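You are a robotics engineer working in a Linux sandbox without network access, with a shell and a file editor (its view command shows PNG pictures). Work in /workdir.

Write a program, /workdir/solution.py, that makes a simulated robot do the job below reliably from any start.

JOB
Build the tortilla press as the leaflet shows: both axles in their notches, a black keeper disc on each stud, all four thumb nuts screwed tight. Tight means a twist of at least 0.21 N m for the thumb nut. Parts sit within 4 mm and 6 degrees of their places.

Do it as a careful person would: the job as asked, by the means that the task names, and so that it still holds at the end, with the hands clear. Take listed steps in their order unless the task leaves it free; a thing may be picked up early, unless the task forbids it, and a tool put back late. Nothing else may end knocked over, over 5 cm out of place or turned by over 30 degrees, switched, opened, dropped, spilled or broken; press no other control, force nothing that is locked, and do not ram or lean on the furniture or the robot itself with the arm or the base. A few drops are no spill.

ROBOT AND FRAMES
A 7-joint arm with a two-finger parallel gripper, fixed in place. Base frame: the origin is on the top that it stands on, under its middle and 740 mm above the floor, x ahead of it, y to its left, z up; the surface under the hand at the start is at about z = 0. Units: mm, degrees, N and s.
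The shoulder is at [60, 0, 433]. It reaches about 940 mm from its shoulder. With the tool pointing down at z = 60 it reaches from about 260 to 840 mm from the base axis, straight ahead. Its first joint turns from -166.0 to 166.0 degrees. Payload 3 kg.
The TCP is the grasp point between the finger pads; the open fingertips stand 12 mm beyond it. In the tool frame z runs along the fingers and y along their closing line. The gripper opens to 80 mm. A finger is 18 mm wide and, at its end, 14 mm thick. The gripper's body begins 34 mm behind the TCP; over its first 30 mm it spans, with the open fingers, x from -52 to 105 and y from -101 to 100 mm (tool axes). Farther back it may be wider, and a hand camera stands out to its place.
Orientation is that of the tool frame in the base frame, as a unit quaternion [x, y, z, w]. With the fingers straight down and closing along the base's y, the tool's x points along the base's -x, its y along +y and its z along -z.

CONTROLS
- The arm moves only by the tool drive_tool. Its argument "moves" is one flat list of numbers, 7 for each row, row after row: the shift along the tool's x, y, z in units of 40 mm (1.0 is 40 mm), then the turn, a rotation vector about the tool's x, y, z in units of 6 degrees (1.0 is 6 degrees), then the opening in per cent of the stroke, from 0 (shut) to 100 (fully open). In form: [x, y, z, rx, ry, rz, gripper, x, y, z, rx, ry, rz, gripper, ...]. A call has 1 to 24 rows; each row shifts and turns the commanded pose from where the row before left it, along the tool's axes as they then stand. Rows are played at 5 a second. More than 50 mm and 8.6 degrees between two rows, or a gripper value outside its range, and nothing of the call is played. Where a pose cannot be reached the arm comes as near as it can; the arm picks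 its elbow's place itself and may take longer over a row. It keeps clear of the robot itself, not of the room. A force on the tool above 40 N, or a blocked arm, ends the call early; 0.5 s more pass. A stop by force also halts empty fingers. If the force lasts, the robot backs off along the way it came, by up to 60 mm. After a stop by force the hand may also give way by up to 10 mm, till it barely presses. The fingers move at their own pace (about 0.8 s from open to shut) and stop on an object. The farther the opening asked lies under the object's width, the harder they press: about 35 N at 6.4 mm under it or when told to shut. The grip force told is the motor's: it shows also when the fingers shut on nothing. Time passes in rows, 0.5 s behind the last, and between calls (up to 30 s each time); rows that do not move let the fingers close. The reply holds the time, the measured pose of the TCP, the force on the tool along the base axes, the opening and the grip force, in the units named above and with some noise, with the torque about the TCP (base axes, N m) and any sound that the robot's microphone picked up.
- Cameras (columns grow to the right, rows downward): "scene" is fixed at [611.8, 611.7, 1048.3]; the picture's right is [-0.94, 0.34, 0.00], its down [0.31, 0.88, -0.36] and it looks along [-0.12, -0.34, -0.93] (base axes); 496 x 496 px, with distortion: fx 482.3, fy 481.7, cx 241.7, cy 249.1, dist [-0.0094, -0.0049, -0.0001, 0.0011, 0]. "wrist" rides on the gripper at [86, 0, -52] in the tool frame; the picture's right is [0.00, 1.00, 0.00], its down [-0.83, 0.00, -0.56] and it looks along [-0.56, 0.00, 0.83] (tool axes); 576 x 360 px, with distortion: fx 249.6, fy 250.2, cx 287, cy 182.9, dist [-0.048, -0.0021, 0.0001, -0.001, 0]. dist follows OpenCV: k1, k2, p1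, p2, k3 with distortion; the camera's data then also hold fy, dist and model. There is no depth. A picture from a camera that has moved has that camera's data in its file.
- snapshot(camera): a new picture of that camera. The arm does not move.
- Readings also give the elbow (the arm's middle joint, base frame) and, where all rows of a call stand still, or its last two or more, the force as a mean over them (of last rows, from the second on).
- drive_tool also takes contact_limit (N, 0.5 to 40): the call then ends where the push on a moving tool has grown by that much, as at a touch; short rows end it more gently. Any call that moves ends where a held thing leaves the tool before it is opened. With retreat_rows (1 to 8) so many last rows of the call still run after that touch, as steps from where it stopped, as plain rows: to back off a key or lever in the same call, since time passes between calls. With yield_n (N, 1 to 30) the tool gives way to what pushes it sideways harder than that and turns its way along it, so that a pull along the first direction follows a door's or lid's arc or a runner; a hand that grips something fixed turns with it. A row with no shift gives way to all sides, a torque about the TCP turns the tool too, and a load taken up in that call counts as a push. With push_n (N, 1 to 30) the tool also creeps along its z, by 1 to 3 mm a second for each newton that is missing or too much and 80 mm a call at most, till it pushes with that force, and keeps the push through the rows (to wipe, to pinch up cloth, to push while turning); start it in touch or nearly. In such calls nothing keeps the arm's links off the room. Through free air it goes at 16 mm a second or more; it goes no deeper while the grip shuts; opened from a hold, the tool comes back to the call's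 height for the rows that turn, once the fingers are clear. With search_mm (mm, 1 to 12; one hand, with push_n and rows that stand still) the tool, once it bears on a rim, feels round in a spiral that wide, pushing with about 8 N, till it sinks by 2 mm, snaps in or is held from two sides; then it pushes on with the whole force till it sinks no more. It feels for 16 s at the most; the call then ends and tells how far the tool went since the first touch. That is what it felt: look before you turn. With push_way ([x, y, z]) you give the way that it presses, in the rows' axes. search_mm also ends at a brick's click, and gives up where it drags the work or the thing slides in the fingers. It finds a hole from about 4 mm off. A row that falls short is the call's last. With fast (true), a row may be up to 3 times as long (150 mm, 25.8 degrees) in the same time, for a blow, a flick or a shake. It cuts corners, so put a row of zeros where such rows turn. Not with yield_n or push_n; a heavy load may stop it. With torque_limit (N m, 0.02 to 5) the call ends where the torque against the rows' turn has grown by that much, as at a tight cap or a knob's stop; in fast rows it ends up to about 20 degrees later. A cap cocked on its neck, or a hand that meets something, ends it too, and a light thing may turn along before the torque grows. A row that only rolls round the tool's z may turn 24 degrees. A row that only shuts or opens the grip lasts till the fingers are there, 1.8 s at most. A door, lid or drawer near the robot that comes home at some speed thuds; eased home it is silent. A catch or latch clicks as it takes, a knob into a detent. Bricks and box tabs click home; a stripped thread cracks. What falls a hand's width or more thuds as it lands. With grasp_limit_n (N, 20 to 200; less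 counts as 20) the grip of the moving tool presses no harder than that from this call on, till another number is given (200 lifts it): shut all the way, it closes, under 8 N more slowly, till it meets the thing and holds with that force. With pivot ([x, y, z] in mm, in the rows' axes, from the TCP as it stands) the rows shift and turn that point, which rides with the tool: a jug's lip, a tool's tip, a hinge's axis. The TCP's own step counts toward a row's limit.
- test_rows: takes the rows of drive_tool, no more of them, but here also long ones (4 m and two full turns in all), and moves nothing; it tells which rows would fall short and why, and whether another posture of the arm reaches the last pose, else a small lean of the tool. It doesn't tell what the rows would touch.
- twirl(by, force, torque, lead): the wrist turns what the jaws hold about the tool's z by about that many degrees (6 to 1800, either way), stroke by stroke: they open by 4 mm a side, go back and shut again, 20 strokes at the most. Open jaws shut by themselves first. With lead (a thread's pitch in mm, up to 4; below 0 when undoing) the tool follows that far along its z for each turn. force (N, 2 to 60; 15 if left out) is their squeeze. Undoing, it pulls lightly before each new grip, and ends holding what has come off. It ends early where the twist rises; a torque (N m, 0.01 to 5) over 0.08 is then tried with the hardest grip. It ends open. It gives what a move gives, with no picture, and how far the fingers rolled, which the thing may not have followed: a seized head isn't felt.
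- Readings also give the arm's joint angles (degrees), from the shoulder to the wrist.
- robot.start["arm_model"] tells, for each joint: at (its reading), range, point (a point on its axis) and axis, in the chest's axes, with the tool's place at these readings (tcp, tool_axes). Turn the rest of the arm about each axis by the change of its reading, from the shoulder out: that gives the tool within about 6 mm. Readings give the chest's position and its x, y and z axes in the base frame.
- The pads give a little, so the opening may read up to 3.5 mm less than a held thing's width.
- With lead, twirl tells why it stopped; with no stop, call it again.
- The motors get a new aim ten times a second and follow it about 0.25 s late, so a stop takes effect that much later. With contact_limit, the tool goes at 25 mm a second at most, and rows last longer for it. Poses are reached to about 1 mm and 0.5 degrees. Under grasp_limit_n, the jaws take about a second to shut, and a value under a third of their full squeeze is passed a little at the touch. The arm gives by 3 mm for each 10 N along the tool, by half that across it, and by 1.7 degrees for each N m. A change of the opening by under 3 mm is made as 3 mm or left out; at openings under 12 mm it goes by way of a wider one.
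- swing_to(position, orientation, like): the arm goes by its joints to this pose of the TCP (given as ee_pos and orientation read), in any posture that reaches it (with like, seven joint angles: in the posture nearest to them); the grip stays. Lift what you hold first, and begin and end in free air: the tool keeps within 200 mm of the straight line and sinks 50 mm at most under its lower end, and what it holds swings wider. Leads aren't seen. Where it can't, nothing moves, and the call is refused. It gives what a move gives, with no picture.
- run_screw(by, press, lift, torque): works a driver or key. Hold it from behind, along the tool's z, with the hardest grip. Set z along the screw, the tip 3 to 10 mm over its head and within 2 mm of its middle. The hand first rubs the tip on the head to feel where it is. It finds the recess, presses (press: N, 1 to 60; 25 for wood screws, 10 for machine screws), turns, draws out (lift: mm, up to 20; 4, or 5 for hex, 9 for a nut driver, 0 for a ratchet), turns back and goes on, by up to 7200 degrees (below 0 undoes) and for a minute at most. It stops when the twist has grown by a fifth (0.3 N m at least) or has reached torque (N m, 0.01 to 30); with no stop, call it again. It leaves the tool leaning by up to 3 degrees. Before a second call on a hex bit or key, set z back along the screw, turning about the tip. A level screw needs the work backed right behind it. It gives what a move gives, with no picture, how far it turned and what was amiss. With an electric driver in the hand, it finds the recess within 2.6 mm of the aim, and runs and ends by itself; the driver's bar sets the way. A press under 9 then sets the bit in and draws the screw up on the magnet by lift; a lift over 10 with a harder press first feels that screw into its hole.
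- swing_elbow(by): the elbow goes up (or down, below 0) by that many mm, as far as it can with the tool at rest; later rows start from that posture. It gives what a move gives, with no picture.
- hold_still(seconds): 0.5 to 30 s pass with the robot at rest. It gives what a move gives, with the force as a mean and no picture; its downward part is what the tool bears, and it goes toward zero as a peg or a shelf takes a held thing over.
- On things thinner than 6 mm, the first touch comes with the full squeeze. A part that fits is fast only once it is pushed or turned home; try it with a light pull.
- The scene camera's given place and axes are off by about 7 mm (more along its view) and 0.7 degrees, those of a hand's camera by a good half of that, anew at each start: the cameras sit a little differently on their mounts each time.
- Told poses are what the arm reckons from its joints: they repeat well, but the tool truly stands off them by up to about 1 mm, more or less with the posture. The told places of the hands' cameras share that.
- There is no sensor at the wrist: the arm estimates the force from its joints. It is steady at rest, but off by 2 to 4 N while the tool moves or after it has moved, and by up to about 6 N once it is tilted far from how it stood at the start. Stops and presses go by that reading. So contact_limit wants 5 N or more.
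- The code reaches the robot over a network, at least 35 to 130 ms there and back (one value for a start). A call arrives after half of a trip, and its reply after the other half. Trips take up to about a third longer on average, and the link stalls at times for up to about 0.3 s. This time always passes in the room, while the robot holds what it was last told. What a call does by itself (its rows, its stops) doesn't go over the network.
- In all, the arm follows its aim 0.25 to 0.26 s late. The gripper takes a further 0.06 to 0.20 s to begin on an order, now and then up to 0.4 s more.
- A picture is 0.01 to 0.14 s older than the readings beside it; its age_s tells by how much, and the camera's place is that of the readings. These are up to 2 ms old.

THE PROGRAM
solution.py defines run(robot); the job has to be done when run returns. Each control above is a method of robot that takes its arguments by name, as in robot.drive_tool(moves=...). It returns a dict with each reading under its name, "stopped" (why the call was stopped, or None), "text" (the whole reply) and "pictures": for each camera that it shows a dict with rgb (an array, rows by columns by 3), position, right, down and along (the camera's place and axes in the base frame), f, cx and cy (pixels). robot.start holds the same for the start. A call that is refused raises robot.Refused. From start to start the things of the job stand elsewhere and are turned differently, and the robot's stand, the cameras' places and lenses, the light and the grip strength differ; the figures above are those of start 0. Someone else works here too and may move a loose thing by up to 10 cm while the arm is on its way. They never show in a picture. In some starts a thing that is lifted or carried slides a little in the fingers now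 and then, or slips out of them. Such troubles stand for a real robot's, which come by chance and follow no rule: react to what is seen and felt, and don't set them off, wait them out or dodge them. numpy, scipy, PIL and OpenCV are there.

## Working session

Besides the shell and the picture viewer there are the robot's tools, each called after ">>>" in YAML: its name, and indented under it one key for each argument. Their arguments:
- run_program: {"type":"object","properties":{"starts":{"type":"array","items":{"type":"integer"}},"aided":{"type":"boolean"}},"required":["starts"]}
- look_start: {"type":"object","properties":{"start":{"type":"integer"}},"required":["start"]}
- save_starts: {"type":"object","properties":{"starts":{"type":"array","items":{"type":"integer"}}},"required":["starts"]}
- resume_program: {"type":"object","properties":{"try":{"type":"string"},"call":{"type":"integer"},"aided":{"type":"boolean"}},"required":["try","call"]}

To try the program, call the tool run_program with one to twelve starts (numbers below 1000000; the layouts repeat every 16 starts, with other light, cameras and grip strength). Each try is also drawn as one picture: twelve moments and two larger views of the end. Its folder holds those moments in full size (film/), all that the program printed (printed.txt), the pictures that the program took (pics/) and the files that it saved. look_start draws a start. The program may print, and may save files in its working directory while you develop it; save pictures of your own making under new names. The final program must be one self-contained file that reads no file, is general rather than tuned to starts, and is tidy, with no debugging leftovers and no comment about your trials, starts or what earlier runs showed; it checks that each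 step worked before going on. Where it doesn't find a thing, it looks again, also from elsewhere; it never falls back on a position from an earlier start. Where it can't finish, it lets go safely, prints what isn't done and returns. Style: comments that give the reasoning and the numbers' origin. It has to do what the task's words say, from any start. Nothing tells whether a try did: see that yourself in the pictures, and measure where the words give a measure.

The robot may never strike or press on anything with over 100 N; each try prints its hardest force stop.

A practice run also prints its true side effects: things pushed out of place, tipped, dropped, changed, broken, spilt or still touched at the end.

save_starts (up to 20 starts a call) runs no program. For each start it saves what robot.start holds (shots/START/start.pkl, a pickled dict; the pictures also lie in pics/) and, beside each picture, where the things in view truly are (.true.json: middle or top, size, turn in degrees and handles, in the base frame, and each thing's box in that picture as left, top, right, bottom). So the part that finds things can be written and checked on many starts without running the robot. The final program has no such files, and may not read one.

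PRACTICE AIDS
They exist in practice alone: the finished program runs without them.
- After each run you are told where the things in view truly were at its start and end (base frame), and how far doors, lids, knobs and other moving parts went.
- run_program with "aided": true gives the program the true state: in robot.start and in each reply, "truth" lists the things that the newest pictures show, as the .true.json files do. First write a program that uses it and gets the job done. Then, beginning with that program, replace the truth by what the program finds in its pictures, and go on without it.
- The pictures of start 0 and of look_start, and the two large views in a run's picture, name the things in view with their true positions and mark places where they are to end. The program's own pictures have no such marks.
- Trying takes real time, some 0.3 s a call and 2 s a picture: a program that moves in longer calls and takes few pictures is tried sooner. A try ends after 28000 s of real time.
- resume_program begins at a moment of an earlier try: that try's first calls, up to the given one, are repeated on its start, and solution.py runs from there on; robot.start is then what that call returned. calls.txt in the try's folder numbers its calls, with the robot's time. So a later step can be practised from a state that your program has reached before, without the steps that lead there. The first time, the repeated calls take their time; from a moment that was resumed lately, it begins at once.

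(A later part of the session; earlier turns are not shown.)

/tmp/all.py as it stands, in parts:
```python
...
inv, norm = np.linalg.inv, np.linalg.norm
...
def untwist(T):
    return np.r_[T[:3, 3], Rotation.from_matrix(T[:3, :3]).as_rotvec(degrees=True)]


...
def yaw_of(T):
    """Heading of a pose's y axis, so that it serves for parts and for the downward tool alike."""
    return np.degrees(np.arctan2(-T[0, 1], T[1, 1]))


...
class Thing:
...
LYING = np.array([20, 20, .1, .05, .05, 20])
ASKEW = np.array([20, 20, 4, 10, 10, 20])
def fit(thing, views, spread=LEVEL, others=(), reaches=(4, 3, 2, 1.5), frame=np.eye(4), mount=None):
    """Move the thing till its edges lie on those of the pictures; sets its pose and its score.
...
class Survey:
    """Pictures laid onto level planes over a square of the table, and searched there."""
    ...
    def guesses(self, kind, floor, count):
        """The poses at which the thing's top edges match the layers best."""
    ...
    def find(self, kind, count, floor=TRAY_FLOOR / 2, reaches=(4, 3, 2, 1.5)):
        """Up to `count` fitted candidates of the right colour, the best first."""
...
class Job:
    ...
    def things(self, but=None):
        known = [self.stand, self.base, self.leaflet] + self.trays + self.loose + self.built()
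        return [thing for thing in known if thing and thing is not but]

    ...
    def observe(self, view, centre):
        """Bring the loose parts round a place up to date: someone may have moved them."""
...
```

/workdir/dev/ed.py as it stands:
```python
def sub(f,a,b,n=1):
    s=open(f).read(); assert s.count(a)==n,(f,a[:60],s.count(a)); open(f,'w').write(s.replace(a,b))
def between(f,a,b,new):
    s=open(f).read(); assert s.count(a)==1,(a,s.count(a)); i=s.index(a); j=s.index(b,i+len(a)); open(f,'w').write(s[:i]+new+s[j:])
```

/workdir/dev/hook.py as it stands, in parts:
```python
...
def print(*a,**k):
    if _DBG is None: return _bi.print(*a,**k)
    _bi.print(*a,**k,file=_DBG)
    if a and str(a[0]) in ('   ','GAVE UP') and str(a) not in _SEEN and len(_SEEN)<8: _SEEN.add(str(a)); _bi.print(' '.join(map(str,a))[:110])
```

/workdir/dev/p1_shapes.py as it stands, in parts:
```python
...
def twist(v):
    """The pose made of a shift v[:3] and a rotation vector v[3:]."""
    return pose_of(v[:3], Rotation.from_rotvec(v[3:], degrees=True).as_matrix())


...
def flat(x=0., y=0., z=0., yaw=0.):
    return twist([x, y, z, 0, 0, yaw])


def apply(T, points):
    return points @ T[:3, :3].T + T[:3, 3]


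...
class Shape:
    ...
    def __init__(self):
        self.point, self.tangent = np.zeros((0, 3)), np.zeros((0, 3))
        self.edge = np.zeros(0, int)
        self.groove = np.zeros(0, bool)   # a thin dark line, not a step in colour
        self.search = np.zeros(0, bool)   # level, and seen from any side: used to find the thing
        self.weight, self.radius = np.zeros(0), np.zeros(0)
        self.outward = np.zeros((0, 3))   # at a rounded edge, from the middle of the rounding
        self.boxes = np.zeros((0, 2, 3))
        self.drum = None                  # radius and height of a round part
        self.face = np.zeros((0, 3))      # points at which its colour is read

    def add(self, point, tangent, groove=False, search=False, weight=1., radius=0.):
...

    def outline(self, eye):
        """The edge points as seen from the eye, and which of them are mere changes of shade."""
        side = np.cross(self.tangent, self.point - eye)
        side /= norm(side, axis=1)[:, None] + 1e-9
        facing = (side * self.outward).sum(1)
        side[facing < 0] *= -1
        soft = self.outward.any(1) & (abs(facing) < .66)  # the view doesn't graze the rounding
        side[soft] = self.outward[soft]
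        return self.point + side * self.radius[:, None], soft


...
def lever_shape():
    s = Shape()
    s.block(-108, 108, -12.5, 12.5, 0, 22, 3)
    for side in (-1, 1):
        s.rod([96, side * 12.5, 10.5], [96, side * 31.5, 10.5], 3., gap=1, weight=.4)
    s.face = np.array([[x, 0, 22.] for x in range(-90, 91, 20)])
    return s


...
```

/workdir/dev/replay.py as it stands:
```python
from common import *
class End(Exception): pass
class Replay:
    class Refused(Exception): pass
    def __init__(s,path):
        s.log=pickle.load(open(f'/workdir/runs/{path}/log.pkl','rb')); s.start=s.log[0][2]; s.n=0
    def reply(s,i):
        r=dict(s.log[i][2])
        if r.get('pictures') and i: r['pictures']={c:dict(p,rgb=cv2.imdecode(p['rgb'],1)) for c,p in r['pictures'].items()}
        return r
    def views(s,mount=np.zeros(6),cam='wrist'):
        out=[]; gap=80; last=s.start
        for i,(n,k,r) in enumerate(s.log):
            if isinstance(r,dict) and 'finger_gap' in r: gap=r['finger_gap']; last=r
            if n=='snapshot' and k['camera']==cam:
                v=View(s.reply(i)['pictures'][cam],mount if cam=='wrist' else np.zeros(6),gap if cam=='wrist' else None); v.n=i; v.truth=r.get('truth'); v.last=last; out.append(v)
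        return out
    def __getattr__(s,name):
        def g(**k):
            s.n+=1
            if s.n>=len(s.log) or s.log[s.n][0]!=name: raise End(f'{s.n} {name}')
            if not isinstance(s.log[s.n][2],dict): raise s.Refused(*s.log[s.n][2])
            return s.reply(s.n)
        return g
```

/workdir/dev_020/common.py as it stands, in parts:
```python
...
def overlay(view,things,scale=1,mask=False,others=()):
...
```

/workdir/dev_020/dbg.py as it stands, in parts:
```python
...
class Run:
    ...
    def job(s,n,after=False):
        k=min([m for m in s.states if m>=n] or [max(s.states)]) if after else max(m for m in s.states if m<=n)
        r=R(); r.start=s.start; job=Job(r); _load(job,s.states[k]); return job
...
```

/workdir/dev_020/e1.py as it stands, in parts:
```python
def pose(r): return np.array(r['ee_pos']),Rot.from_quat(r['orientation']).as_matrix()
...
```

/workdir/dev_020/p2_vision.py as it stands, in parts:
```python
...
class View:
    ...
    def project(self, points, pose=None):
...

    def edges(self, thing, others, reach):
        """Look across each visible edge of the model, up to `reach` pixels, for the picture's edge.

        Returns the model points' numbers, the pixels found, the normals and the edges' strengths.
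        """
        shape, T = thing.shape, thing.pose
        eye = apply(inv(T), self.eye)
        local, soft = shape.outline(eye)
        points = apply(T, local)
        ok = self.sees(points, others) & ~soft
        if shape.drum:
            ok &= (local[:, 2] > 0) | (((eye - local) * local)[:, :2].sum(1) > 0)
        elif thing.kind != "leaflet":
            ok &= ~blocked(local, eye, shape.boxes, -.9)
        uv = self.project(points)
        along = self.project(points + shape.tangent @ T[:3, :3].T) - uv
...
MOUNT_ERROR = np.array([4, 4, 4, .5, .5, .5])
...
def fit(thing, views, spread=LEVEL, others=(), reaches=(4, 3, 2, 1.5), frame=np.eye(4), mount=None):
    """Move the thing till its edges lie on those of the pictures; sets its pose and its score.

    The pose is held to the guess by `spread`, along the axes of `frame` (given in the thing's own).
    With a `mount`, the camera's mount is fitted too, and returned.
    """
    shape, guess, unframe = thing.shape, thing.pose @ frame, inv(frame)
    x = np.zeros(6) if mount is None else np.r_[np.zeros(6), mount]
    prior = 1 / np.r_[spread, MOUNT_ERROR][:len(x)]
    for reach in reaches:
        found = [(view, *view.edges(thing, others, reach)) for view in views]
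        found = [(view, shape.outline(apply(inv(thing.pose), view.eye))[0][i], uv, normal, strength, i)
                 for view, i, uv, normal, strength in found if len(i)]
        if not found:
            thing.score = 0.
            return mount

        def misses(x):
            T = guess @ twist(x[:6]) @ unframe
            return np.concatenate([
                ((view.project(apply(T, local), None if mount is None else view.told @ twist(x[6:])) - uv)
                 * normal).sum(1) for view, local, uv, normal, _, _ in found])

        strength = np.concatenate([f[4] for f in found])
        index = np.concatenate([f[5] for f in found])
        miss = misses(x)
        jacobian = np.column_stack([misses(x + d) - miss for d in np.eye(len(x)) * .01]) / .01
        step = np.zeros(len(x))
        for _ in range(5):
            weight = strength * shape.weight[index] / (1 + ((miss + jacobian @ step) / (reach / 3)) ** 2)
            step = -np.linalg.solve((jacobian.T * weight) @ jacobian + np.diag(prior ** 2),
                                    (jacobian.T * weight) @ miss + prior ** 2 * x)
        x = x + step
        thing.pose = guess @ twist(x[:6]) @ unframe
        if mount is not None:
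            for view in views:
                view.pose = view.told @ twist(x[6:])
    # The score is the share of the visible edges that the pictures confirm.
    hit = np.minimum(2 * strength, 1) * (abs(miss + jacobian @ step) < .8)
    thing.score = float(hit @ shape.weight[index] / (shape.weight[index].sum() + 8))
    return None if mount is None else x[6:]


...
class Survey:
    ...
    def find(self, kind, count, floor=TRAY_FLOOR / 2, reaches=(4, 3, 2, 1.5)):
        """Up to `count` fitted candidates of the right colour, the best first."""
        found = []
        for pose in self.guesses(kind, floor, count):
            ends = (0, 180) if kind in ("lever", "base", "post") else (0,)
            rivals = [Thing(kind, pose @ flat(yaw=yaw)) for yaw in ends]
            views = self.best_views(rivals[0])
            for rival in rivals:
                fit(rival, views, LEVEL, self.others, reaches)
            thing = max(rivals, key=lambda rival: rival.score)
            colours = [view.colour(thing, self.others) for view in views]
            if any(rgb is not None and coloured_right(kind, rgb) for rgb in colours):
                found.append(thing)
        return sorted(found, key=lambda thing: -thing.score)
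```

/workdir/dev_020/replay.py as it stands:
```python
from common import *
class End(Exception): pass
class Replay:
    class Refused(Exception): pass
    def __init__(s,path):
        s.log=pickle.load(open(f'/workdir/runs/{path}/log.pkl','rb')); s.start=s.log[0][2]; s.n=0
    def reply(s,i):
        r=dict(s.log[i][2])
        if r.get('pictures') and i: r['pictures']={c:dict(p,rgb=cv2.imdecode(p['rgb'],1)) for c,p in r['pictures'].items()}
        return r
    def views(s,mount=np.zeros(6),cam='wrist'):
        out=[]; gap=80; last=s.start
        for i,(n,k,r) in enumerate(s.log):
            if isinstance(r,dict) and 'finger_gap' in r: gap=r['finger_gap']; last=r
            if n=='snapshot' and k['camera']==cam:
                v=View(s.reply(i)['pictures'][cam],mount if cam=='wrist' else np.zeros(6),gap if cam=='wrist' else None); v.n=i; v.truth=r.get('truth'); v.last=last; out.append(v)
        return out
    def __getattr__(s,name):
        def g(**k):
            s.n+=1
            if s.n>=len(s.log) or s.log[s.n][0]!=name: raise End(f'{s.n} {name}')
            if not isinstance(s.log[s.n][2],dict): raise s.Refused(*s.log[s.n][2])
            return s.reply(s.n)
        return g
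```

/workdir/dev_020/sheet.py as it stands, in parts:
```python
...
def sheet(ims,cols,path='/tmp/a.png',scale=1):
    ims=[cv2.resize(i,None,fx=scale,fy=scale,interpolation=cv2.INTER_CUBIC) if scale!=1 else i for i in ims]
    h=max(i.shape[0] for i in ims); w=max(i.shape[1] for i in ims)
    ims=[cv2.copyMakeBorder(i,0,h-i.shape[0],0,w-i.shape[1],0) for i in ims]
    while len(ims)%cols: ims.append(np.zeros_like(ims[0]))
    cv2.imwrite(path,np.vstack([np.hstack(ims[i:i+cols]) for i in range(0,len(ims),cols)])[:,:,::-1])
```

```bash
cd /workdir/dev; sed -n 260,520p p5_pick.py; cat dbg.py common.py sheet.py
```

```text
        costs = [self.goal_cost(self.aim(pose), arm.gap + 2, place.entry) for pose in place.poses]
        if min(costs) == np.inf:
            raise Trouble(f"the {thing.kind} is held so that it can't be put in place")
        pose = place.poses[np.argmin(costs)]
        for attempt in range(2):
            arm.travel(raised(self.aim(pose), place.entry + 20), self.things())
            arm.play([arm.pose])
            view = arm.look()
            if not self.measure_grip(view):
                raise Trouble(f"it can't be seen how the {thing.kind} lies in the fingers")
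            if self.measure_base(view) or attempt:
                break
            self.refind_base()
        points = np.array(KEY_POINTS[thing.kind], float)
        for _ in range(4):   # until a last look shows that the part has not slid on the way
            over, before = raised(self.aim(pose), place.entry + 3), apply(arm.grip, points)
            touched = arm.line(over, 4, 1, contact_limit=8) or arm.settle(over, before)
            if touched:
                arm.line(raised(arm.pose, 8), 4)
            self.measure_grip(arm.look())
            if not touched and abs(apply(arm.grip, points) - before).max() < .7:
                break
        return pose

    def rock(self, place, pose, direction, width):
        """Rock a part that sticks under a light push, about the place where its side force would vanish."""
        arm = self.arm
        axis = self.base.pose @ pose @ pose_of(np.mean(KEY_POINTS[place.kind], 0))
        here = flat(*np.array(arm.reply["force"]) * [.2, .2, 0]) @ arm.pose   # the arm gives 0.15 mm/N sideways
        yaw = 2 if place.kind == "post" else .7
        way = [axis @ flat(*width * np.sin(6 * np.pi * t) * heading(direction + 90 * t), yaw * np.sin(2 * np.pi * t))
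               @ inv(axis) @ here for t in np.arange(1, 25) / 24]
        arm.play(way, push_n=4, push_way=(-arm.pose[2, :3]).tolist())

    def insert(self, place):
        """Set the held part into its place and let go. Returns how far above its seat it stands."""
        arm = self.arm
        for _ in range(3):
            pose = self.line_up(place)
            _mark(self)  #D
            goal = self.aim(pose)
            height = self.lower(goal, place.entry)
            if height > place.entry - 1.5:   # on the stud's tip or a notch's edge
                arm.play([arm.pose], push_n=4, search_mm=3, push_way=(-arm.pose[2, :3]).tolist())
                print('  felt', str(arm.reply['stopped'])[:60], untwist(inv(goal) @ arm.pose).round(1).tolist())  #D
            for k, width in enumerate((1.5, 2, 2.5, None) if arm.held.shape.drum else (2.5, 2.5, 2.5, None)):
                height = arm.pose[2, 3] - goal[2, 3]
                if height < place.seated:
                    place.thing = self.let_go()
                    place.thing.pose = self.base.pose @ (place.poses[0] if place.thing.shape.drum else pose)
                    return height
                if width is None or height > place.entry - 1.5:
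                    break
                self.rock(place, pose, 70 * k - 45, width)
                print('  rocked', untwist(inv(goal) @ arm.pose).round(1).tolist(), arm.reply['force'])  #D
            arm.line(raised(arm.pose, place.entry + 15 - height), 4)
        raise Trouble(f"the {place.kind} would not go into its place")

    def inspect(self, place, rise=0.):
        """Look at a built part, from other sides too if need be. Returns it as seen, or None."""
        arm, best = self.arm, None
        arm.line(arm.within_reach(raised(arm.pose, 45)), 20, 1)
        for roll in (None, 0, 120):
            view = arm.look() if roll is None else self.view_from(place.thing.position, 220, roll)
            self.measure_base(view, place.thing)
            for dz in {0., rise, place.entry / 3, place.entry * 2 / 3}:
                seen = Thing(place.kind, raised(place.thing.pose, dz))
                fit(seen, [view], place.spread, self.things(place.thing), (6, 4, 3, 2, 1.5, 1.5))
                if seen.score > (best.score if best else .45) and norm((seen.position - place.thing.position)[:2]) < 6:
                    best = seen
            print('  placed', best and untwist(inv(place.thing.pose) @ best.pose).round(1).tolist(), best and '%.2f' % best.score)  #D
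            if best and (place.holds(best) or best.score > .7):
                break
        return best

    # ---- the nuts

    def over_nut(self, place, rise):
        """Bring the open fingers round a nut that stands this far above its seat."""
        arm = self.arm
        arm.opening = WIDTH["nut"] + 10
        roll = min((0, 40, -40, 80), key=lambda roll: round(self.goal_cost(
            tool_at(*polar(place.thing.position), place.thing.position[2] + 16, roll), 40, 20) / 20, 0))

        def tool():   # the fingertips stay 4 mm above the disc
            return tool_at(*polar(place.thing.position), place.thing.position[2] + rise + 4 + FINGERTIP, roll)

        for attempt in range(2):
            arm.travel(raised(tool(), 45), self.things())
            arm.play([arm.pose])
            if self.measure_base(arm.look(), place.thing if rise else None) or attempt:
                break
            self.refind_base()
        arm.line(raised(tool(), 16), 8, 1)
        arm.settle(raised(tool(), 16))
        if arm.line(tool(), 2, 1, contact_limit=8):
            arm.line(raised(tool(), 30), 8)
            raise Trouble("the fingers did not get round the nut")
        arm.settle(tool())

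    def run_down(self, place, rise):
        """Twirl a nut down its thread till the twist rises. Returns whether it did."""
        arm = self.arm
        self.over_nut(place, rise)
        for _ in range(4):   # a call makes about three turns, and the nut needs six or seven
            stopped = arm.note(self.robot.twirl(by=1800, lead=PITCH, torque=SNUG))
            arm.opening = arm.gap
            height = arm.pose[2, 3] - FINGERTIP - 4 - place.thing.position[2]
            print('  twirled h %.1f' % height, stopped, arm.reply.get('fingers rolled'), arm.reply.get('strokes'))  #D
            if stopped or height < -1.5:
                break
        arm.line(raised(arm.pose, 30), 8)
        return bool(stopped) and "twist" in stopped

    def tighten(self, place):
        """The arm tells torques only to 0.2 N m, so the pads serve as a slipping clutch instead."""
        arm = self.arm
        self.over_nut(place, 0)
        arm.fingers(0, grasp_limit_n=CLUTCH)
        if abs(arm.gap - WIDTH["nut"]) < 4:
            start = arm.pose
            stopped = arm.play([start @ flat(yaw=3 * k) for k in range(1, 16)], torque_limit=.6)
            print('  tighten', arm.gap, arm.reply['gripper_force'], arm.reply['ft_torque'][2], 'turned %.0f' % untwist(inv(start) @ arm.pose)[5], stopped)  #D
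            place.done = True
        arm.fingers(WIDTH["nut"] + 10, grasp_limit_n=200)
        arm.line(raised(arm.pose, 30), 8)

    # ---- the order of things

    def make_room(self, thing):
        """Set aside a loose part that keeps the fingers off this one. Returns whether there was one."""
        for other in sorted(self.loose, key=lambda other: other.distance(thing.position[None])[0]):
            if other is not thing and other.distance(thing.position[None])[0] < 120:
                self.loose.remove(other)
                helps = self.plan(thing, self.free_spots(thing))
                self.loose.append(other)
                plan = helps and self.plan(other, self.free_spots(other))
                if plan:
                    self.take(plan)
                    self.set_aside()
                    return True
        return False

    def fetch(self, place):
        """Take a part for this place into the fingers, by way of a better spot if it lies badly."""
        for _ in range(4):
            things = [thing for thing in self.loose if thing.kind == place.kind]
            if not things:
                raise Moved(f"there is no {place.kind} in sight", self.base.position)
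            plan = self.plan_for(things, place)
            if plan and plan.grasp.slant > 12 and self.draw_near(plan):
                continue
            cost = plan.cost if plan else np.inf
            detour = cost > AWKWARD and self.plan(things[0], self.free_spots(things[0]), limit=cost - 15)
            if detour:
                self.take(detour)
                self.set_aside()
            elif plan:
                return self.take(plan)
            elif not self.make_room(things[0]):
                self.loose.remove(things[0])   # it may have been seen wrongly
                raise Moved(f"there is no room for the fingers at the {place.kind}", things[0].position)
        raise Trouble(f"the {place.kind} could not be brought within good reach")

    def clear_round_press(self):
        """Discs and nuts that the built press would hem in are moved to a free spot beforehand."""
        later = copy.copy(self)
        later.loose, later.places = [thing for thing in self.loose if thing.shape.drum], places()
        for place in later.places[:5]:
            place.thing = Thing(place.kind, self.base.pose @ place.poses[0])
        for thing in later.loose:
            spots = self.free_spots(thing)
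            plan = later.plan(thing, spots)
            cost = plan.cost if plan else np.inf
            plan = cost > AWKWARD and thing in self.loose and self.plan(thing, spots, limit=cost - 12)
            if plan:
                print('  early', thing.kind, thing.position.round().tolist(), '%.0f' % cost)  #D
                self.take(plan)
                self.set_aside()

    def put(self, place):
        self.fetch(place)
        place.rise = self.insert(place)

    def check(self, place):
        """See that a part sits in its place, with a nut run down first; if not, it is a loose part again."""
        snug = place.kind != "nut" or self.run_down(place, place.rise)
        seen = self.inspect(place, place.rise)
        if seen and place.holds(seen) and snug:
            place.done = place.kind != "nut"
            place.sits = True
        elif seen and place.kind == "nut":
            place.rise = max(0., seen.position[2] - place.thing.position[2])
            raise Trouble("the nut is not down on its disc yet")
        else:
            where, place.thing = place.thing.position, None
            self.loose += [seen] if seen else []
            raise Moved(f"the {place.kind} does not sit in its place", where)

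    def persist(self, action, finished, tries=10):
        """Repeat an action till it has worked, looking for parts that were moved or dropped in between."""
        lost = None
        for _ in range(tries):
            _mark(self)  #D
            if finished():
                return
            try:
                if self.arm.held:
                    self.set_aside()
                if lost is not None:
                    self.arm.fingers(60)
                    self.search(lost[None] * [1, 1, 0])
                    lost = None
                action()
            except (Trouble, self.robot.Refused) as trouble:
                print("   ", trouble)
                lost = trouble.where if isinstance(trouble, Moved) else lost

    def review(self):
        """A last look at the whole press from two sides; a part that is seen out of place is not done."""
        views = []
        for roll in (0, 120):
            views.append(self.view_from(self.base.position + [0, 0, 60], 230, roll))
            self.measure_base(views[-1])
        for place in self.places:
            seen = Thing(place.kind, place.thing.pose)
            fit(seen, views, place.spread, self.things(place.thing), (6, 4, 3, 2, 1.5, 1.5))
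            print('  review', place.kind, untwist(inv(place.thing.pose) @ seen.pose).round(1).tolist(), '%.2f' % seen.score)  #D
            place.done &= seen.score < SURE or place.holds(seen)

    def build(self):
        cleared = [1] if self.built() else []  #D
        self.persist(lambda: cleared.append(self.clear_round_press()), lambda: cleared, 4)
        for place in self.places:
            print(place.name)
            self.persist(lambda: self.check(place) if place.thing else self.put(place), lambda: place.sits, 16)
            if not place.sits:
                raise Trouble(f"the {place.name} could not be put in place")
        for place in self.places:
            self.persist(lambda: self.tighten(place), lambda: place.done, 4)
        self.review()

    def withdraw(self):
        """Put down whatever is held, if need be just where it is, and take the hand clear."""
        arm = self.arm
        self.persist(lambda: None, lambda: not arm.held, 3)
        if arm.held:
            arm.line(raised(arm.pose, -arm.pose[2, 3]), 4, contact_limit=6)
            self.let_go()
        arm.line(arm.within_reach(raised(arm.pose, 40)), 8, contact_limit=15)
        arm.travel(arm.within_reach(raised(arm.pose, max(0, 280 - arm.pose[2, 3]))), self.things())
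from lay import *
from replay import Replay
from lay import _load
class Run:
    def __init__(s,name):
        s.name=name; s.R=Replay(name); s.states,am,cp=pickle.load(open(f'/workdir/runs/{name}/states.pkl','rb'))
        s.mount=np.array(s.states[max(s.states)]['mount']); s.V={v.n:v for v in s.R.views(s.mount)}
        s.start=dict(s.R.start,arm_model=am); s.start['chest position']=cp
    def job(s,n,after=False):
        k=min([m for m in s.states if m>=n] or [max(s.states)]) if after else max(m for m in s.states if m<=n)
        r=R(); r.start=s.start; job=Job(r); _load(job,s.states[k]); return job
    def calls(s,a,b):
        for i in range(a,b):
            n,k,r=s.R.log[i]
            if n=='snapshot': print(i,'look'); continue
            print(i,n,len(k.get('moves',[]))//7,{x:y for x,y in k.items() if x not in('moves','push_way','like','orientation','position')},r['ee_pos'],r['finger_gap'],r['force'],(r['stopped'] or '')[:70])
import sys,os,pickle,json,glob,time
sys.path.insert(0,'/workdir/dev')
from sheet import *
open('/tmp/all.py','w').write(''.join(open(f).read() for f in sorted(glob.glob('/workdir/dev/p[0-9]_*.py'))))
exec(compile(open('/tmp/all.py').read(),'/tmp/all.py','exec'))
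np.set_printoptions(suppress=True,precision=1,linewidth=160)
def truth(s):
    th=json.load(open(f'/workdir/shots/{s}/pics/000_scene.true.json'))['things']+json.load(open(f'/workdir/shots/{s}/pics/000_wrist.true.json'))['things']
    out=[]
    for t in th:
        k=t['name'].split()[-1]
        if k in SHAPES and not any(o.kind==k and norm(o.position[:2]-t['centre'][:2])<1 for o in out): out.append(Thing(k,flat(*t['centre'][:2],t['foot_top_z'][0],t['yaw'])))
    return out
def overlay(view,things,scale=1,mask=False,others=()):
    im=cv2.resize(view.rgb,None,fx=scale,fy=scale,interpolation=cv2.INTER_CUBIC)
    if mask:
        m=cv2.resize(view.free,None,fx=scale,fy=scale,interpolation=0); cv2.drawContours(im,cv2.findContours(m,cv2.RETR_LIST,1)[0],-1,(255,0,255),1)
    for t in things:
        i,uv,n,st=view.edges(t,[o for o in list(things)+list(others) if o is not t],1.5)
        p=view.project(apply(t.pose,t.shape.outline(apply(inv(t.pose),view.eye))[0][i]))
        for u,q,w in zip(p,uv,st): cv2.circle(im,tuple(np.round((u+.5)*scale-.5).astype(int)),int(scale>2.5),(0,255,255) if w>.3 and norm(u-q)<.8 else (255,0,0),-1)
    return im
import cv2,numpy as np
def sheet(ims,cols,path='/tmp/a.png',scale=1):
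    ims=[cv2.resize(i,None,fx=scale,fy=scale,interpolation=cv2.INTER_CUBIC) if scale!=1 else i for i in ims]
    h=max(i.shape[0] for i in ims); w=max(i.shape[1] for i in ims)
    ims=[cv2.copyMakeBorder(i,0,h-i.shape[0],0,w-i.shape[1],0) for i in ims]
    while len(ims)%cols: ims.append(np.zeros_like(ims[0]))
    cv2.imwrite(path,np.vstack([np.hstack(ims[i:i+cols]) for i in range(0,len(ims),cols)])[:,:,::-1])
```

```bash
cd /workdir; grep -n "press lever" -A60 runs/021_start36/debug.txt | cut -c1-170 | head -90; cat dev/lay.py
```

```text
67:[152] press lever
68-[152]   plan lever cost 9.0 open 35 [30.0, 0.0, 16.0, -47.0, 0.0, 174.0] [0.0, 0.0, -0.0]
69-    the lever is not where it was
70-[154]     there is no room for the fingers at the lever
71-[155]   searched [70.0, 321.0, -0.0] 0 {}
72-    there is no room for the fingers at the lever
73-[159]   untangled [88.0, -31.0, -0.0, 157.0, -0.0, 54.0, -180.0]
74-  searched [69.0, 271.0, -0.0] 0 {}
75-    there is no room for the fingers at the lever
76-[164]   searched [70.0, 268.0, -0.0] 0 {}
77-    there is no room for the fingers at the lever
78-[167]   searched [68.0, 313.0, -0.0] 0 {}
79-    there is no room for the fingers at the lever
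80-[170]   searched [71.0, 317.0, -0.0] 0 {}
81-    there is no room for the fingers at the lever
82-[173]   searched [71.0, 327.0, -0.0] 0 {}
83-    there is no room for the fingers at the lever
84-[176]   searched [68.0, 295.0, -0.0] 0 {}
85-    there is no room for the fingers at the lever
86-[179]   searched [71.0, 296.0, -0.0] 0 {}
87-    there is no room for the fingers at the lever
88-[182]   searched [70.0, 316.0, -0.0] 0 {}
89-    there is no room for the fingers at the lever
90-[185]   searched [71.0, 327.0, -0.0] 0 {}
91-    there is no room for the fingers at the lever
92-[188]   searched [70.0, 326.0, -0.0] 0 {}
93-    there is no room for the fingers at the lever
94-[191]   searched [69.0, 286.0, -0.0] 0 {}
95-    there is no room for the fingers at the lever
96-[194]   searched [71.0, 316.0, -0.0] 0 {}
97-    there is no room for the fingers at the lever
98-[197]   searched [69.0, 285.0, -0.0] 0 {}
99-    there is no room for the fingers at the lever
100:GAVE UP the press lever could not be put in place
101:[200] GAVE UP 9 press lever
from common import *
exec(open('/workdir/dev/hook.py').read().split("def _dump")[1].join(['def _dump','']).split('def _mark')[0])
class R: pass
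def layout(s):
    run={0:'007_start0',1:'017_start1',5:'017_start5',6:'017_start6'}.get(s,f'018_start{s}')
    st=pickle.load(open(f'/workdir/runs/{run}/states.pkl','rb'))[0]; st=st[min(st)]
    r=R(); r.start=pickle.load(open(f'/workdir/shots/{s}/start.pkl','rb')); job=Job(r); _load(job,st)
    if s==10: job.leaflet=Thing('leaflet',flat(539,78,5,-180))
    if s==15: job.leaflet=Thing('leaflet',flat(524,-21,4,-178.3))
    job.trays=[t for t in job.trays if abs(t.position[2])<8 and norm(t.position-job.base.position)>200]
    return job
def draw(job,k=.42,extra=()):
    im=np.full((int(760*k),int(1200*k),3),255,np.uint8)
    T=inv(flat(*job.trays[0].position[:2],0,0)); a=polar(job.base.position)[1]
    rot=0 if a>0 else (45 if a>-40 else 90)
    f=lambda p:((apply(flat(yaw=rot),p)[...,:2]*[1,-1]+[130,640])*k).round().astype(np.int32)
    for t in job.things()+list(extra):
        c={'tray':(200,200,200),'stand':(150,150,255),'leaflet':(150,220,150),'base':(230,170,90),'plate':(230,140,0),'yoke':(120,60,20),'post':(120,60,20),'lever':(220,0,0),'disc':(0,0,0),'nut':(200,180,0)}[t.kind]
        for b in t.corners(): cv2.polylines(im,[cv2.convexHull(f(b))],True,c,1)
    for r in (230,782): cv2.circle(im,tuple(f(SHOULDER).tolist()),int(r*k),(255,0,255),1)
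    return im
if __name__=='__main__':
    ims=[]
    for s in range(16):
        job=layout(s); im=draw(job); cv2.putText(im,str(s),(5,20),0,.7,(0,0,0),2); ims.append(im)
        tr=truth(s); err=[]
        for t in job.loose+[job.base]:
            o=min((o for o in tr if o.kind==t.kind),key=lambda o:norm(o.position-t.position))
            d=t.position-o.position; a=0 if t.shape.drum else wrap(yaw_of(t.pose)-yaw_of(o.pose))
            if t.kind=='yoke': a=wrap(2*a)/2
            if norm(d[:2])>2.5 or abs(d[2])>2.5 or abs(a)>2.5: err.append((t.kind,d.round(1).tolist(),round(a),round(t.score,2)))
        print(s,len(job.loose),err)
    sheet(ims,3)
```

```bash
cd /workdir/dev; cat > t1.py <<'E'
from dbg import *
U=Run('021_start36')
ns=[n for n in U.V if n>=150][:6]; print(ns)
j=U.job(152); lev=[t for t in j.loose if t.kind=='lever']; print([(t.position,yaw_of(t.pose)) for t in lev])
sheet([overlay(U.V[n],lev,1) for n in ns],2)
E
python t1.py
```

```text
[152, 154, 159, 164, 167, 170]
[(array([ 69.6, 328.8,   4. ]), np.float64(-89.8055099044226))]
```

View /tmp/a.png

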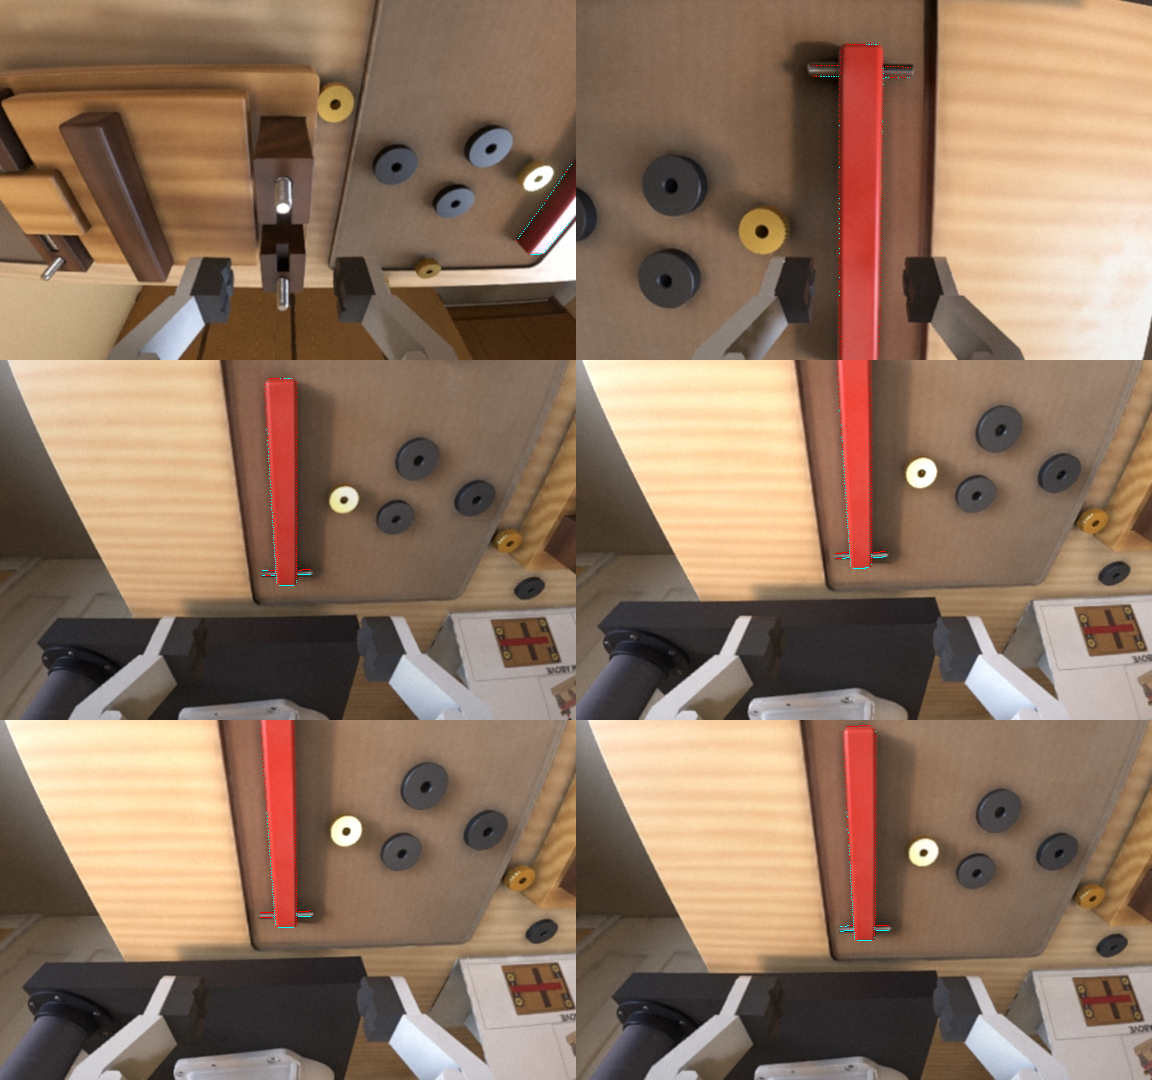

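```bash
cd /workdir/dev; cat > t1.py <<'E'
from dbg import *
U=Run('021_start36')
j=U.job(152); lev=[t for t in j.loose if t.kind=='lever'][0]
v=U.V[154]
others,reaches=j.things(lev),(9, 6, 4, 3, 2, 1.5)
for sp,nm in((LYING,'ly'),(ASKEW,'as')):
    t=Thing('lever',lev.pose); fit(t,[v],sp,others,reaches); print(nm,untwist(inv(lev.pose)@t.pose),t.score)
    t=Thing('lever',lev.pose); fit(t,[v],sp,others,(3,2,1.5)); print(nm,'near',untwist(inv(lev.pose)@t.pose),t.score)
P=lev.pose.copy()
j.observe(v,lev.position); print([(untwist(inv(P)@t.pose),t.score) for t in j.loose if t.kind=='lever'])
for n in (159,164,167,170):
    j=U.job(152); j.loose=[t for t in j.loose if t.kind!='lever']; v=U.V[n]
    S=Survey([v],P[:2,3]-200,P[:2,3]+200,j.things())
    print(n,[untwist(inv(P)@g)[[0,1,5]].round() for g in S.guesses('lever',2,5)])
    for t in S.find('lever',5): print('   ',untwist(inv(P)@t.pose),round(t.score,2))
    t=Thing('lever',P); fit(t,[v],LYING,j.things(),(3,2,1.5)); print('  true',t.score,untwist(inv(P)@t.pose))
E
python t1.py
```

```text
ly [ 0.5 -0.6 -0.  -0.  -0.   0.9] 0.41113859432026023
ly near [ 0.4  1.  -0.   0.  -0.  -0.3] 0.7111848194347292
as [  7.8  -0.  -17.    1.3  -1.5  -0.3] 0.9332047120845023
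as near [-0.3 -1.4 -8.2 -5.6 -7.9 -0.1] 0.7164855503411628
[(array([  7.8,  -0. , -17. ,   1.3,  -1.5,  -0.3]), 0.9332047120845023)]
159 [array([ -1.,   1., 180.]), array([ 35.,  -2., 180.]), array([-37.,  -2., 180.]), array([-73.,   1., 180.]), array([ 71.,   1., 180.])]
    [ 0.5  0.2 -0.9  0.  -0.  -0.4] 0.58
    [37.2 -0.9 -7.4  0.   0.  -0.1] 0.49
    [ -37.    -1.1   -6.4   -0.     0.  -179.8] 0.48
    [74.9 -1.  -6.1  0.   0.  -0.1] 0.38
    [ -79.6   -1.4   -5.    -0.     0.  -179.5] 0.34
  true 0.5639312977099236 [ 0.5  0.3 -0.   0.   0.  -0.3]
164 [array([  5.,   1., 180.]), array([ 41.,  -2., 180.]), array([-34.,   1., 180.]), array([-73.,   1., 180.]), array([ 77.,   1., 180.])]
    [ 6.7 -0.7 -8.5  0.   0.  -0.4] 0.72
    [-34.   -0.3  -7.    0.   -0.  179.4] 0.51
    [45.9 -0.9 -7.   0.   0.   0.1] 0.51
    [-73.    0.6  -4.8   0.   -0.  178.9] 0.39
    [74.4 -0.7 -6.   0.   0.   0.2] 0.34
  true 0.5462555066079294 [-0.6  0.5  0.   0.   0.  -0.3]
167 [array([ 20.,   1., 180.]), array([-16.,  -2., 180.]), array([ 56.,  -2., 180.]), array([-52.,   1., 180.]), array([-88.,  -2., 180.])]
    [-15.9  -0.7  -7.9   0.   -0.  179.8] 0.57
    [30.  -0.7 -8.   0.   0.  -0.4] 0.51
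    [ 47.9  -0.9  -7.6   0.   -0.  179.7] 0.49
    [-54.2   0.4  -5.5   0.   -0.  179.2] 0.4
    [ -85.    -1.5   -3.8   -0.     0.  -179.7] 0.38
  true 0.5650827290618871 [-0.3  0.6  0.   0.  -0.  -0.3]
170 [array([  2.,   1., 180.]), array([-34.,  -2., 180.]), array([ 38.,  -2., 180.]), array([-70.,   1., 180.]), array([ 74.,   1., 180.])]
    [ 0.8  0.5 -1.4  0.   0.  -0.4] 0.6
    [ -27.6   -0.9   -6.5   -0.     0.  -179.9] 0.51
    [44.1 -0.8 -7.1  0.   0.   0.1] 0.5
    [80.8 -0.4 -5.1  0.   0.   0.4] 0.38
    [-70.3   0.7  -4.8   0.   -0.  179.1] 0.37
  true 0.5610687022900762 [ 0.7  0.7 -0.   0.   0.  -0.3]
```

```bash
cd /workdir/dev; cp -r /workdir/dev /workdir/dev_021; cat k4.py; cat ed.py; ls *.pkl; cat k2.py | head -40
```

```text
from dbg import *
import glob,builtins,common
for f in sorted(glob.glob('grips_*.pkl'))[int(sys.argv[1])::2]:
    run=f[6:-4]; U=Run(run); D=pickle.load(open(f,'rb')); bad=0; job=U.job(D[0]['n']); a=job.arm
    Job.measure_grip.__globals__['print']=lambda *x,**k:0
    for d in D:
        v=U.V[d['n']]; v.pose=v.told@twist(d['mount'])
        a.held=Thing(d['kind'],np.eye(4)); a.grip=d['grip']; a.squared=d['squared']; a.pose=d['pose']
        t0=time.time(); ok=job.measure_grip(v); ch=untwist(a.grip@inv(d['after']))
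        if not ok or abs(ch).max()>1.2:
            bad+=1
            if bad<5: builtins.print(run[4:],d['n'],d['kind'],ok,'%.2f'%a.held.score,untwist(a.grip@inv(d['grip'])),'| old %.2f'%d['score'],untwist(d['after']@inv(d['grip'])),'%.1fs'%(time.time()-t0))
def sub(f,a,b,n=1):
    s=open(f).read(); assert s.count(a)==n,(f,a[:60],s.count(a)); open(f,'w').write(s.replace(a,b))
def between(f,a,b,new):
    s=open(f).read(); assert s.count(a)==1,(a,s.count(a)); i=s.index(a); j=s.index(b,i+len(a)); open(f,'w').write(s[:i]+new+s[j:])
dims.pkl
grips_020_start16.pkl
grips_020_start19.pkl
grips_020_start20.pkl
grips_020_start22.pkl
grips_020_start23.pkl
grips_020_start24.pkl
grips_020_start25.pkl
grips_020_start26.pkl
grips_020_start27.pkl
grips_020_start28.pkl
grips_020_start29.pkl
grips_020_start30.pkl
import sys,pickle,os,io,contextlib,numpy as np,cv2
from replay import Replay,End
os.chdir('/tmp')
for run in sys.argv[1:]:
    G={}; exec(open(f'/workdir/runs/{run}/solution.py').read().split('\n_STATE=')[0],G)
    G['_mark']=lambda j:0; G['print']=lambda *a,**k:0
    R=Replay(run); data=[]; old=G['Job'].measure_grip
    def mg(self,view):
        a=self.arm; d=dict(n=R.n,kind=a.held.kind,grip=a.grip.copy(),squared=a.squared.copy(),mount=a.mount.copy(),pose=a.pose.copy(),gap=a.gap,id=id(a.held))
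        r=old(self,view); d.update(after=a.grip.copy(),score=a.held.score); data.append(d); return r
    G['Job'].measure_grip=mg
    try:
        job=G['Job'](R); job.survey(); job.build()
    except BaseException as e: print(run,type(e),str(e)[:60])
    print(run,len(data),R.n,len(R.log),flush=True)
    pickle.dump(data,open(f'/workdir/dev/grips_{run}.pkl','wb'))
```

```bash
cd /workdir/dev; python - <<'E'
from ed import *
f='p1_shapes.py'
sub(f,'''        self.drum = None                  # radius and height of a round part
''','''        self.drum = None                  # radius and height of a round part
        self.dim = .01                    # about how much of a rounded edge may be lost in the shade
''')
sub(f,'''    def outline(self, eye):
        """The edge points as seen from the eye, and which of them are mere changes of shade."""''','''    def outline(self, eye, lost=0.):
        """The edge points as seen from the eye, and which of them are mere changes of shade."""''')
sub(f,"return self.point + side * self.radius[:, None], soft","return self.point + side * (self.radius - lost * self.outward.any(1))[:, None], soft")
sub(f,'''    s.face = np.array([[x, 0, 22.] for x in range(-90, 91, 20)])
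''','''    s.face, s.dim = np.array([[x, 0, 22.] for x in range(-90, 91, 20)]), 1.
''')
f='p2_vision.py'
sub(f,"def edges(self, thing, others, reach):","def edges(self, thing, others, reach, lost=0.):")
sub(f,"local, soft = shape.outline(eye)","local, soft = shape.outline(eye, lost)")
between(f,"    shape, guess, unframe = thing.shape","        strength = np.concatenate",'''    shape, guess, unframe = thing.shape, thing.pose @ frame, inv(frame)
    x = np.zeros(7) if mount is None else np.r_[np.zeros(7), mount]   # the pose, the width lost in shade, the mount
    prior = 1 / np.r_[spread, shape.dim, MOUNT_ERROR][:len(x)]
    for reach in reaches:
        found = [(view, *view.edges(thing, others, reach, x[6])) for view in views]
        found = [(view, [shape.outline(apply(inv(thing.pose), view.eye), lost)[0][i] for lost in (0, 1)],
                  uv, normal, strength, i) for view, i, uv, normal, strength in found if len(i)]
        if not found:
            thing.score = 0.
            return mount

        def misses(x):
            T = guess @ twist(x[:6]) @ unframe
            return np.concatenate([
                ((view.project(apply(T, full + x[6] * (less - full)), None if mount is None else view.told @ twist(x[7:]))
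                  - uv) * normal).sum(1) for view, (full, less), uv, normal, _, _ in found])

''')
sub(f,"view.pose = view.told @ twist(x[6:])","view.pose = view.told @ twist(x[7:])")
sub(f,"return None if mount is None else x[6:]","thing.lost = x[6]  #D\n    return None if mount is None else x[7:]")
sub(f,'''            rivals = [Thing(kind, pose @ flat(yaw=yaw)) for yaw in ends]
''','''            slides = range(0, 17, 8) if kind == "lever" else ()   # its long edges match anywhere along them
            rivals = [Thing(kind, pose @ flat(x, yaw=yaw)) for x in (0, *slides[1:], *-np.array(slides[1:])) for yaw in ends]
''')
sub(f,'''            slides = range(0, 17, 8) if kind == "lever" else ()   # its long edges match anywhere along them
            rivals = [Thing(kind, pose @ flat(x, yaw=yaw)) for x in (0, *slides[1:], *-np.array(slides[1:])) for yaw in ends]
''','''            slides = (0, 8, -8, 16, -16) if kind == "lever" else (0,)   # its long edges match anywhere along them
            rivals = [Thing(kind, pose @ flat(x, yaw=yaw)) for x in slides for yaw in ends]
''')
E
sed -i 's/print(nm,untwist(inv(lev.pose)@t.pose),t.score)/print(nm,untwist(inv(lev.pose)@t.pose),t.score,t.lost)/' t1.py; python t1.py; (python k4.py 0 > /tmp/k0 &  python k4.py 1 > /tmp/k1; wait); grep lever /tmp/k0 /tmp/k1
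```

```text
ly [ 2.3  0.7 -0.   0.   0.  -0.5] 0.6406461488931704 0.32619316718891495
ly near [ 0.6  0.9  0.   0.  -0.  -0.4] 0.6998595233013799
as [ 5.4  0.3 -1.4 -0.4  5.  -0.8] 0.8240486686689816 0.5577997729993661
as near [ 0.9 -0.1 -0.4 -1.4  5.3 -0.7] 0.29377880184331784
[(array([ 2.3,  0.7, -0.1,  0. ,  0. , -0.5]), 0.6239340550319895)]
159 [array([ -1.,   1., 180.]), array([ 35.,  -2., 180.]), array([-37.,  -2., 180.]), array([-73.,   1., 180.]), array([ 71.,   1., 180.])]
    [14.3 -0.8 -2.3  0.   0.  -0.2] 0.8
    [-4.5 -0.7 -0.9  0.   0.  -0.3] 0.68
    [58.9 -1.1 -2.1  0.   0.  -0.3] 0.66
    [-21.3  -2.9  -1.8   0.   -0.  179.9] 0.53
    [-56.9  -0.2  -2.2   0.    0.   -0.3] 0.41
  true 0.41351768967361396 [ 0.1  0.3 -0.   0.   0.  -2.1]
164 [array([  5.,   1., 180.]), array([ 41.,  -2., 180.]), array([-34.,   1., 180.]), array([-73.,   1., 180.]), array([ 77.,   1., 180.])]
    [ 0.7 -0.6 -2.2  0.   0.  -0.3] 0.58
    [34.5 -0.8 -2.2  0.   0.  -0.2] 0.57
    [-55.9  -1.5  -2.    0.    0.   -0.1] 0.57
    [ 61.4  -0.9  -2.2   0.   -0.  179.7] 0.56
    [-42.6   0.6  -2.    0.    0.   -0.3] 0.33
  true 0.35656512338517127 [ 2.  -0.4 -0.  -0.   0.   0.6]
167 [array([ 20.,   1., 180.]), array([-16.,  -2., 180.]), array([ 56.,  -2., 180.]), array([-52.,   1., 180.]), array([-88.,  -2., 180.])]
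    [-3.2 -0.5 -2.2  0.   0.  -0.2] 0.79
    [ 4.3  1.  -2.   0.   0.   0. ] 0.57
    [ 71.6  -0.8  -2.2   0.   -0.  179.7] 0.52
    [-96.   -2.3  -1.8   0.    0.   -0.1] 0.43
    [-34.9   0.7  -2.    0.    0.   -0.3] 0.34
  true 0.4416299559471364 [ 2.7 -0.5 -0.  -0.  -0.  -0.1]
170 [array([  2.,   1., 180.]), array([-34.,  -2., 180.]), array([ 38.,  -2., 180.]), array([-70.,   1., 180.]), array([ 74.,   1., 180.])]
    [ 3.5 -0.5 -4.1  0.   0.  -0.3] 0.89
    [-62.8  -0.2  -2.3   0.    0.   -0.3] 0.64
    [-51.5  -2.5  -1.8   0.    0.   -0.2] 0.56
    [40.1 -0.7 -2.2  0.   0.  -0.1] 0.56
    [58.4  0.4 -2.2  0.   0.  -0.3] 0.4
  true 0.590648854961832 [ 0.3 -0.2 -0.   0.   0.  -0.4]
/tmp/k0:start16 175 lever True 0.69 [-2.   0.   3.3  0.  -0.3  0. ] | old 0.67 [-0.4 -0.2  0.1 -0.1  1.4  0.4] 0.1s
/tmp/k0:start16 178 lever True 0.64 [-1.2  0.2  2.8  0.1  0.1 -0.4] | old 0.63 [ 0.2 -0.1 -1.4  0.2  1.4 -0.7] 0.0s
/tmp/k0:start16 183 lever True 0.72 [-1.7  0.3  4.8 -0.1 -1.2  0.3] | old 0.65 [-0.1  0.3  0.8  0.  -1.4  0.4] 0.1s
/tmp/k0:start16 186 lever True 0.69 [-1.1  0.   2.6 -0.1  0.1 -0.1] | old 0.62 [ 0.   0.  -0.1 -0.  -0.1 -0. ] 0.0s
/tmp/k1:start19 214 lever True 0.64 [-4.5  0.   3.2  0.   0.1  0. ] | old 0.67 [-0.3 -0.3  2.6 -0.5  0.8  0.1] 0.1s
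/tmp/k1:start19 217 lever True 0.66 [-4.7  0.3  0.1  0.5 -1.5 -0.1] | old 0.63 [ 0.1  0.3 -0.1  0.5 -1.5  0.1] 0.1s
/tmp/k1:start19 221 lever True 0.75 [-1.7  0.   3.8 -0.   0.8 -0.1] | old 0.68 [ 0.1 -0.1 -0.6  0.   0.5 -0.2] 0.0s
/tmp/k1:start19 223 lever True 0.70 [-1.6  0.1  4.1 -0.   0.4  0. ] | old 0.64 [-0.  -0.1  0.2 -0.1  0.2  0. ] 0.0s
```

```bash
cd /workdir/dev; grep -n "def fit" -A48 p2_vision.py | sed -n 8,48p; cat > t2.py <<'E'
from dbg import *
U=Run('021_start36')
j=U.job(152); lev=[t for t in j.loose if t.kind=='lever'][0]; P=lev.pose.copy()
v=U.V[159]
for lost in (0,1,2):
    i,uv,n,st=v.edges(lev,[],3,lost)
    loc=lev.shape.outline(apply(inv(P),v.eye),lost)[0][i]
    m=((v.project(apply(P,loc))-uv)*n).sum(1)
    for e in np.unique(lev.shape.edge[i]): 
        k=lev.shape.edge[i]==e; print(lost,e,k.sum(),loc[k].mean(0),np.median(m[k]).round(2),m[k].std().round(2),st[k].mean().round(2))
E
python t2.py
```

```text
123-    x = np.zeros(7) if mount is None else np.r_[np.zeros(7), mount]   # the pose, the width lost in shade, the mount
124-    prior = 1 / np.r_[spread, shape.dim, MOUNT_ERROR][:len(x)]
125-    for reach in reaches:
126-        found = [(view, *view.edges(thing, others, reach, x[6])) for view in views]
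127-        found = [(view, [shape.outline(apply(inv(thing.pose), view.eye), lost)[0][i] for lost in (0, 1)],
128-                  uv, normal, strength, i) for view, i, uv, normal, strength in found if len(i)]
129-        if not found:
130-            thing.score = 0.
131-            return mount
132-
133-        def misses(x):
134-            T = guess @ twist(x[:6]) @ unframe
135-            return np.concatenate([
136-                ((view.project(apply(T, full + x[6] * (less - full)), None if mount is None else view.told @ twist(x[7:]))
137-                  - uv) * normal).sum(1) for view, (full, less), uv, normal, _, _ in found])
138-
139-        strength = np.concatenate([f[4] for f in found])
140-        index = np.concatenate([f[5] for f in found])
141-        miss = misses(x)
142-        jacobian = np.column_stack([misses(x + d) - miss for d in np.eye(len(x)) * .01]) / .01
143-        step = np.zeros(len(x))
144-        for _ in range(5):
145-            weight = strength * shape.weight[index] / (1 + ((miss + jacobian @ step) / (reach / 3)) ** 2)
146-            step = -np.linalg.solve((jacobian.T * weight) @ jacobian + np.diag(prior ** 2),
147-                                    (jacobian.T * weight) @ miss + prior ** 2 * x)
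148-        x = x + step
149-        thing.pose = guess @ twist(x[:6]) @ unframe
150-        if mount is not None:
151-            for view in views:
152-                view.pose = view.told @ twist(x[7:])
153-    # The score is the share of the visible edges that the pictures confirm.
154-    hit = np.minimum(2 * strength, 1) * (abs(miss + jacobian @ step) < .8)
155-    thing.score = float(hit @ shape.weight[index] / (shape.weight[index].sum() + 8))
156-    thing.lost = x[6]  #D
157-    return None if mount is None else x[7:]
158-
159-
160-def coloured_right(kind, rgb):
161-    """Wide limits, for the light and the cameras' colour casts differ, and brass may glare white."""
162-    r, g, b = np.moveaxis(rgb, -1, 0) + 1.
163-    if kind in ("base", "plate"):
0 0 70 [  0.  -12.5  19.2] 0.34 0.43 1.0
0 70 18 [107.2   0.   21.1] -0.09 0.09 1.0
0 88 70 [-0.  12.5 19.1] 1.81 0.37 1.0
0 158 18 [-108.     0.    18.9] 0.81 0.14 1.0
0 352 16 [ 98.3 -22.   12.5] -0.8 0.02 1.0
0 368 16 [ 93.7 -22.    8.5] 1.58 0.08 1.0
0 384 16 [93.7 22.   8.5] -1.63 0.06 1.0
0 400 16 [98.3 22.  12.5] 0.03 0.06 1.0
1 352 16 [ 98.3 -22.   12.5] -0.8 0.02 1.0
1 368 16 [ 93.7 -22.    8.5] 1.58 0.08 1.0
1 384 16 [93.7 22.   8.5] -1.63 0.06 1.0
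1 400 16 [98.3 22.  12.5] 0.03 0.06 1.0
2 352 16 [ 98.3 -22.   12.5] -0.8 0.02 1.0
2 368 16 [ 93.7 -22.    8.5] 1.58 0.08 1.0
2 384 16 [93.7 22.   8.5] -1.63 0.06 1.0
2 400 16 [98.3 22.  12.5] 0.03 0.06 1.0
```

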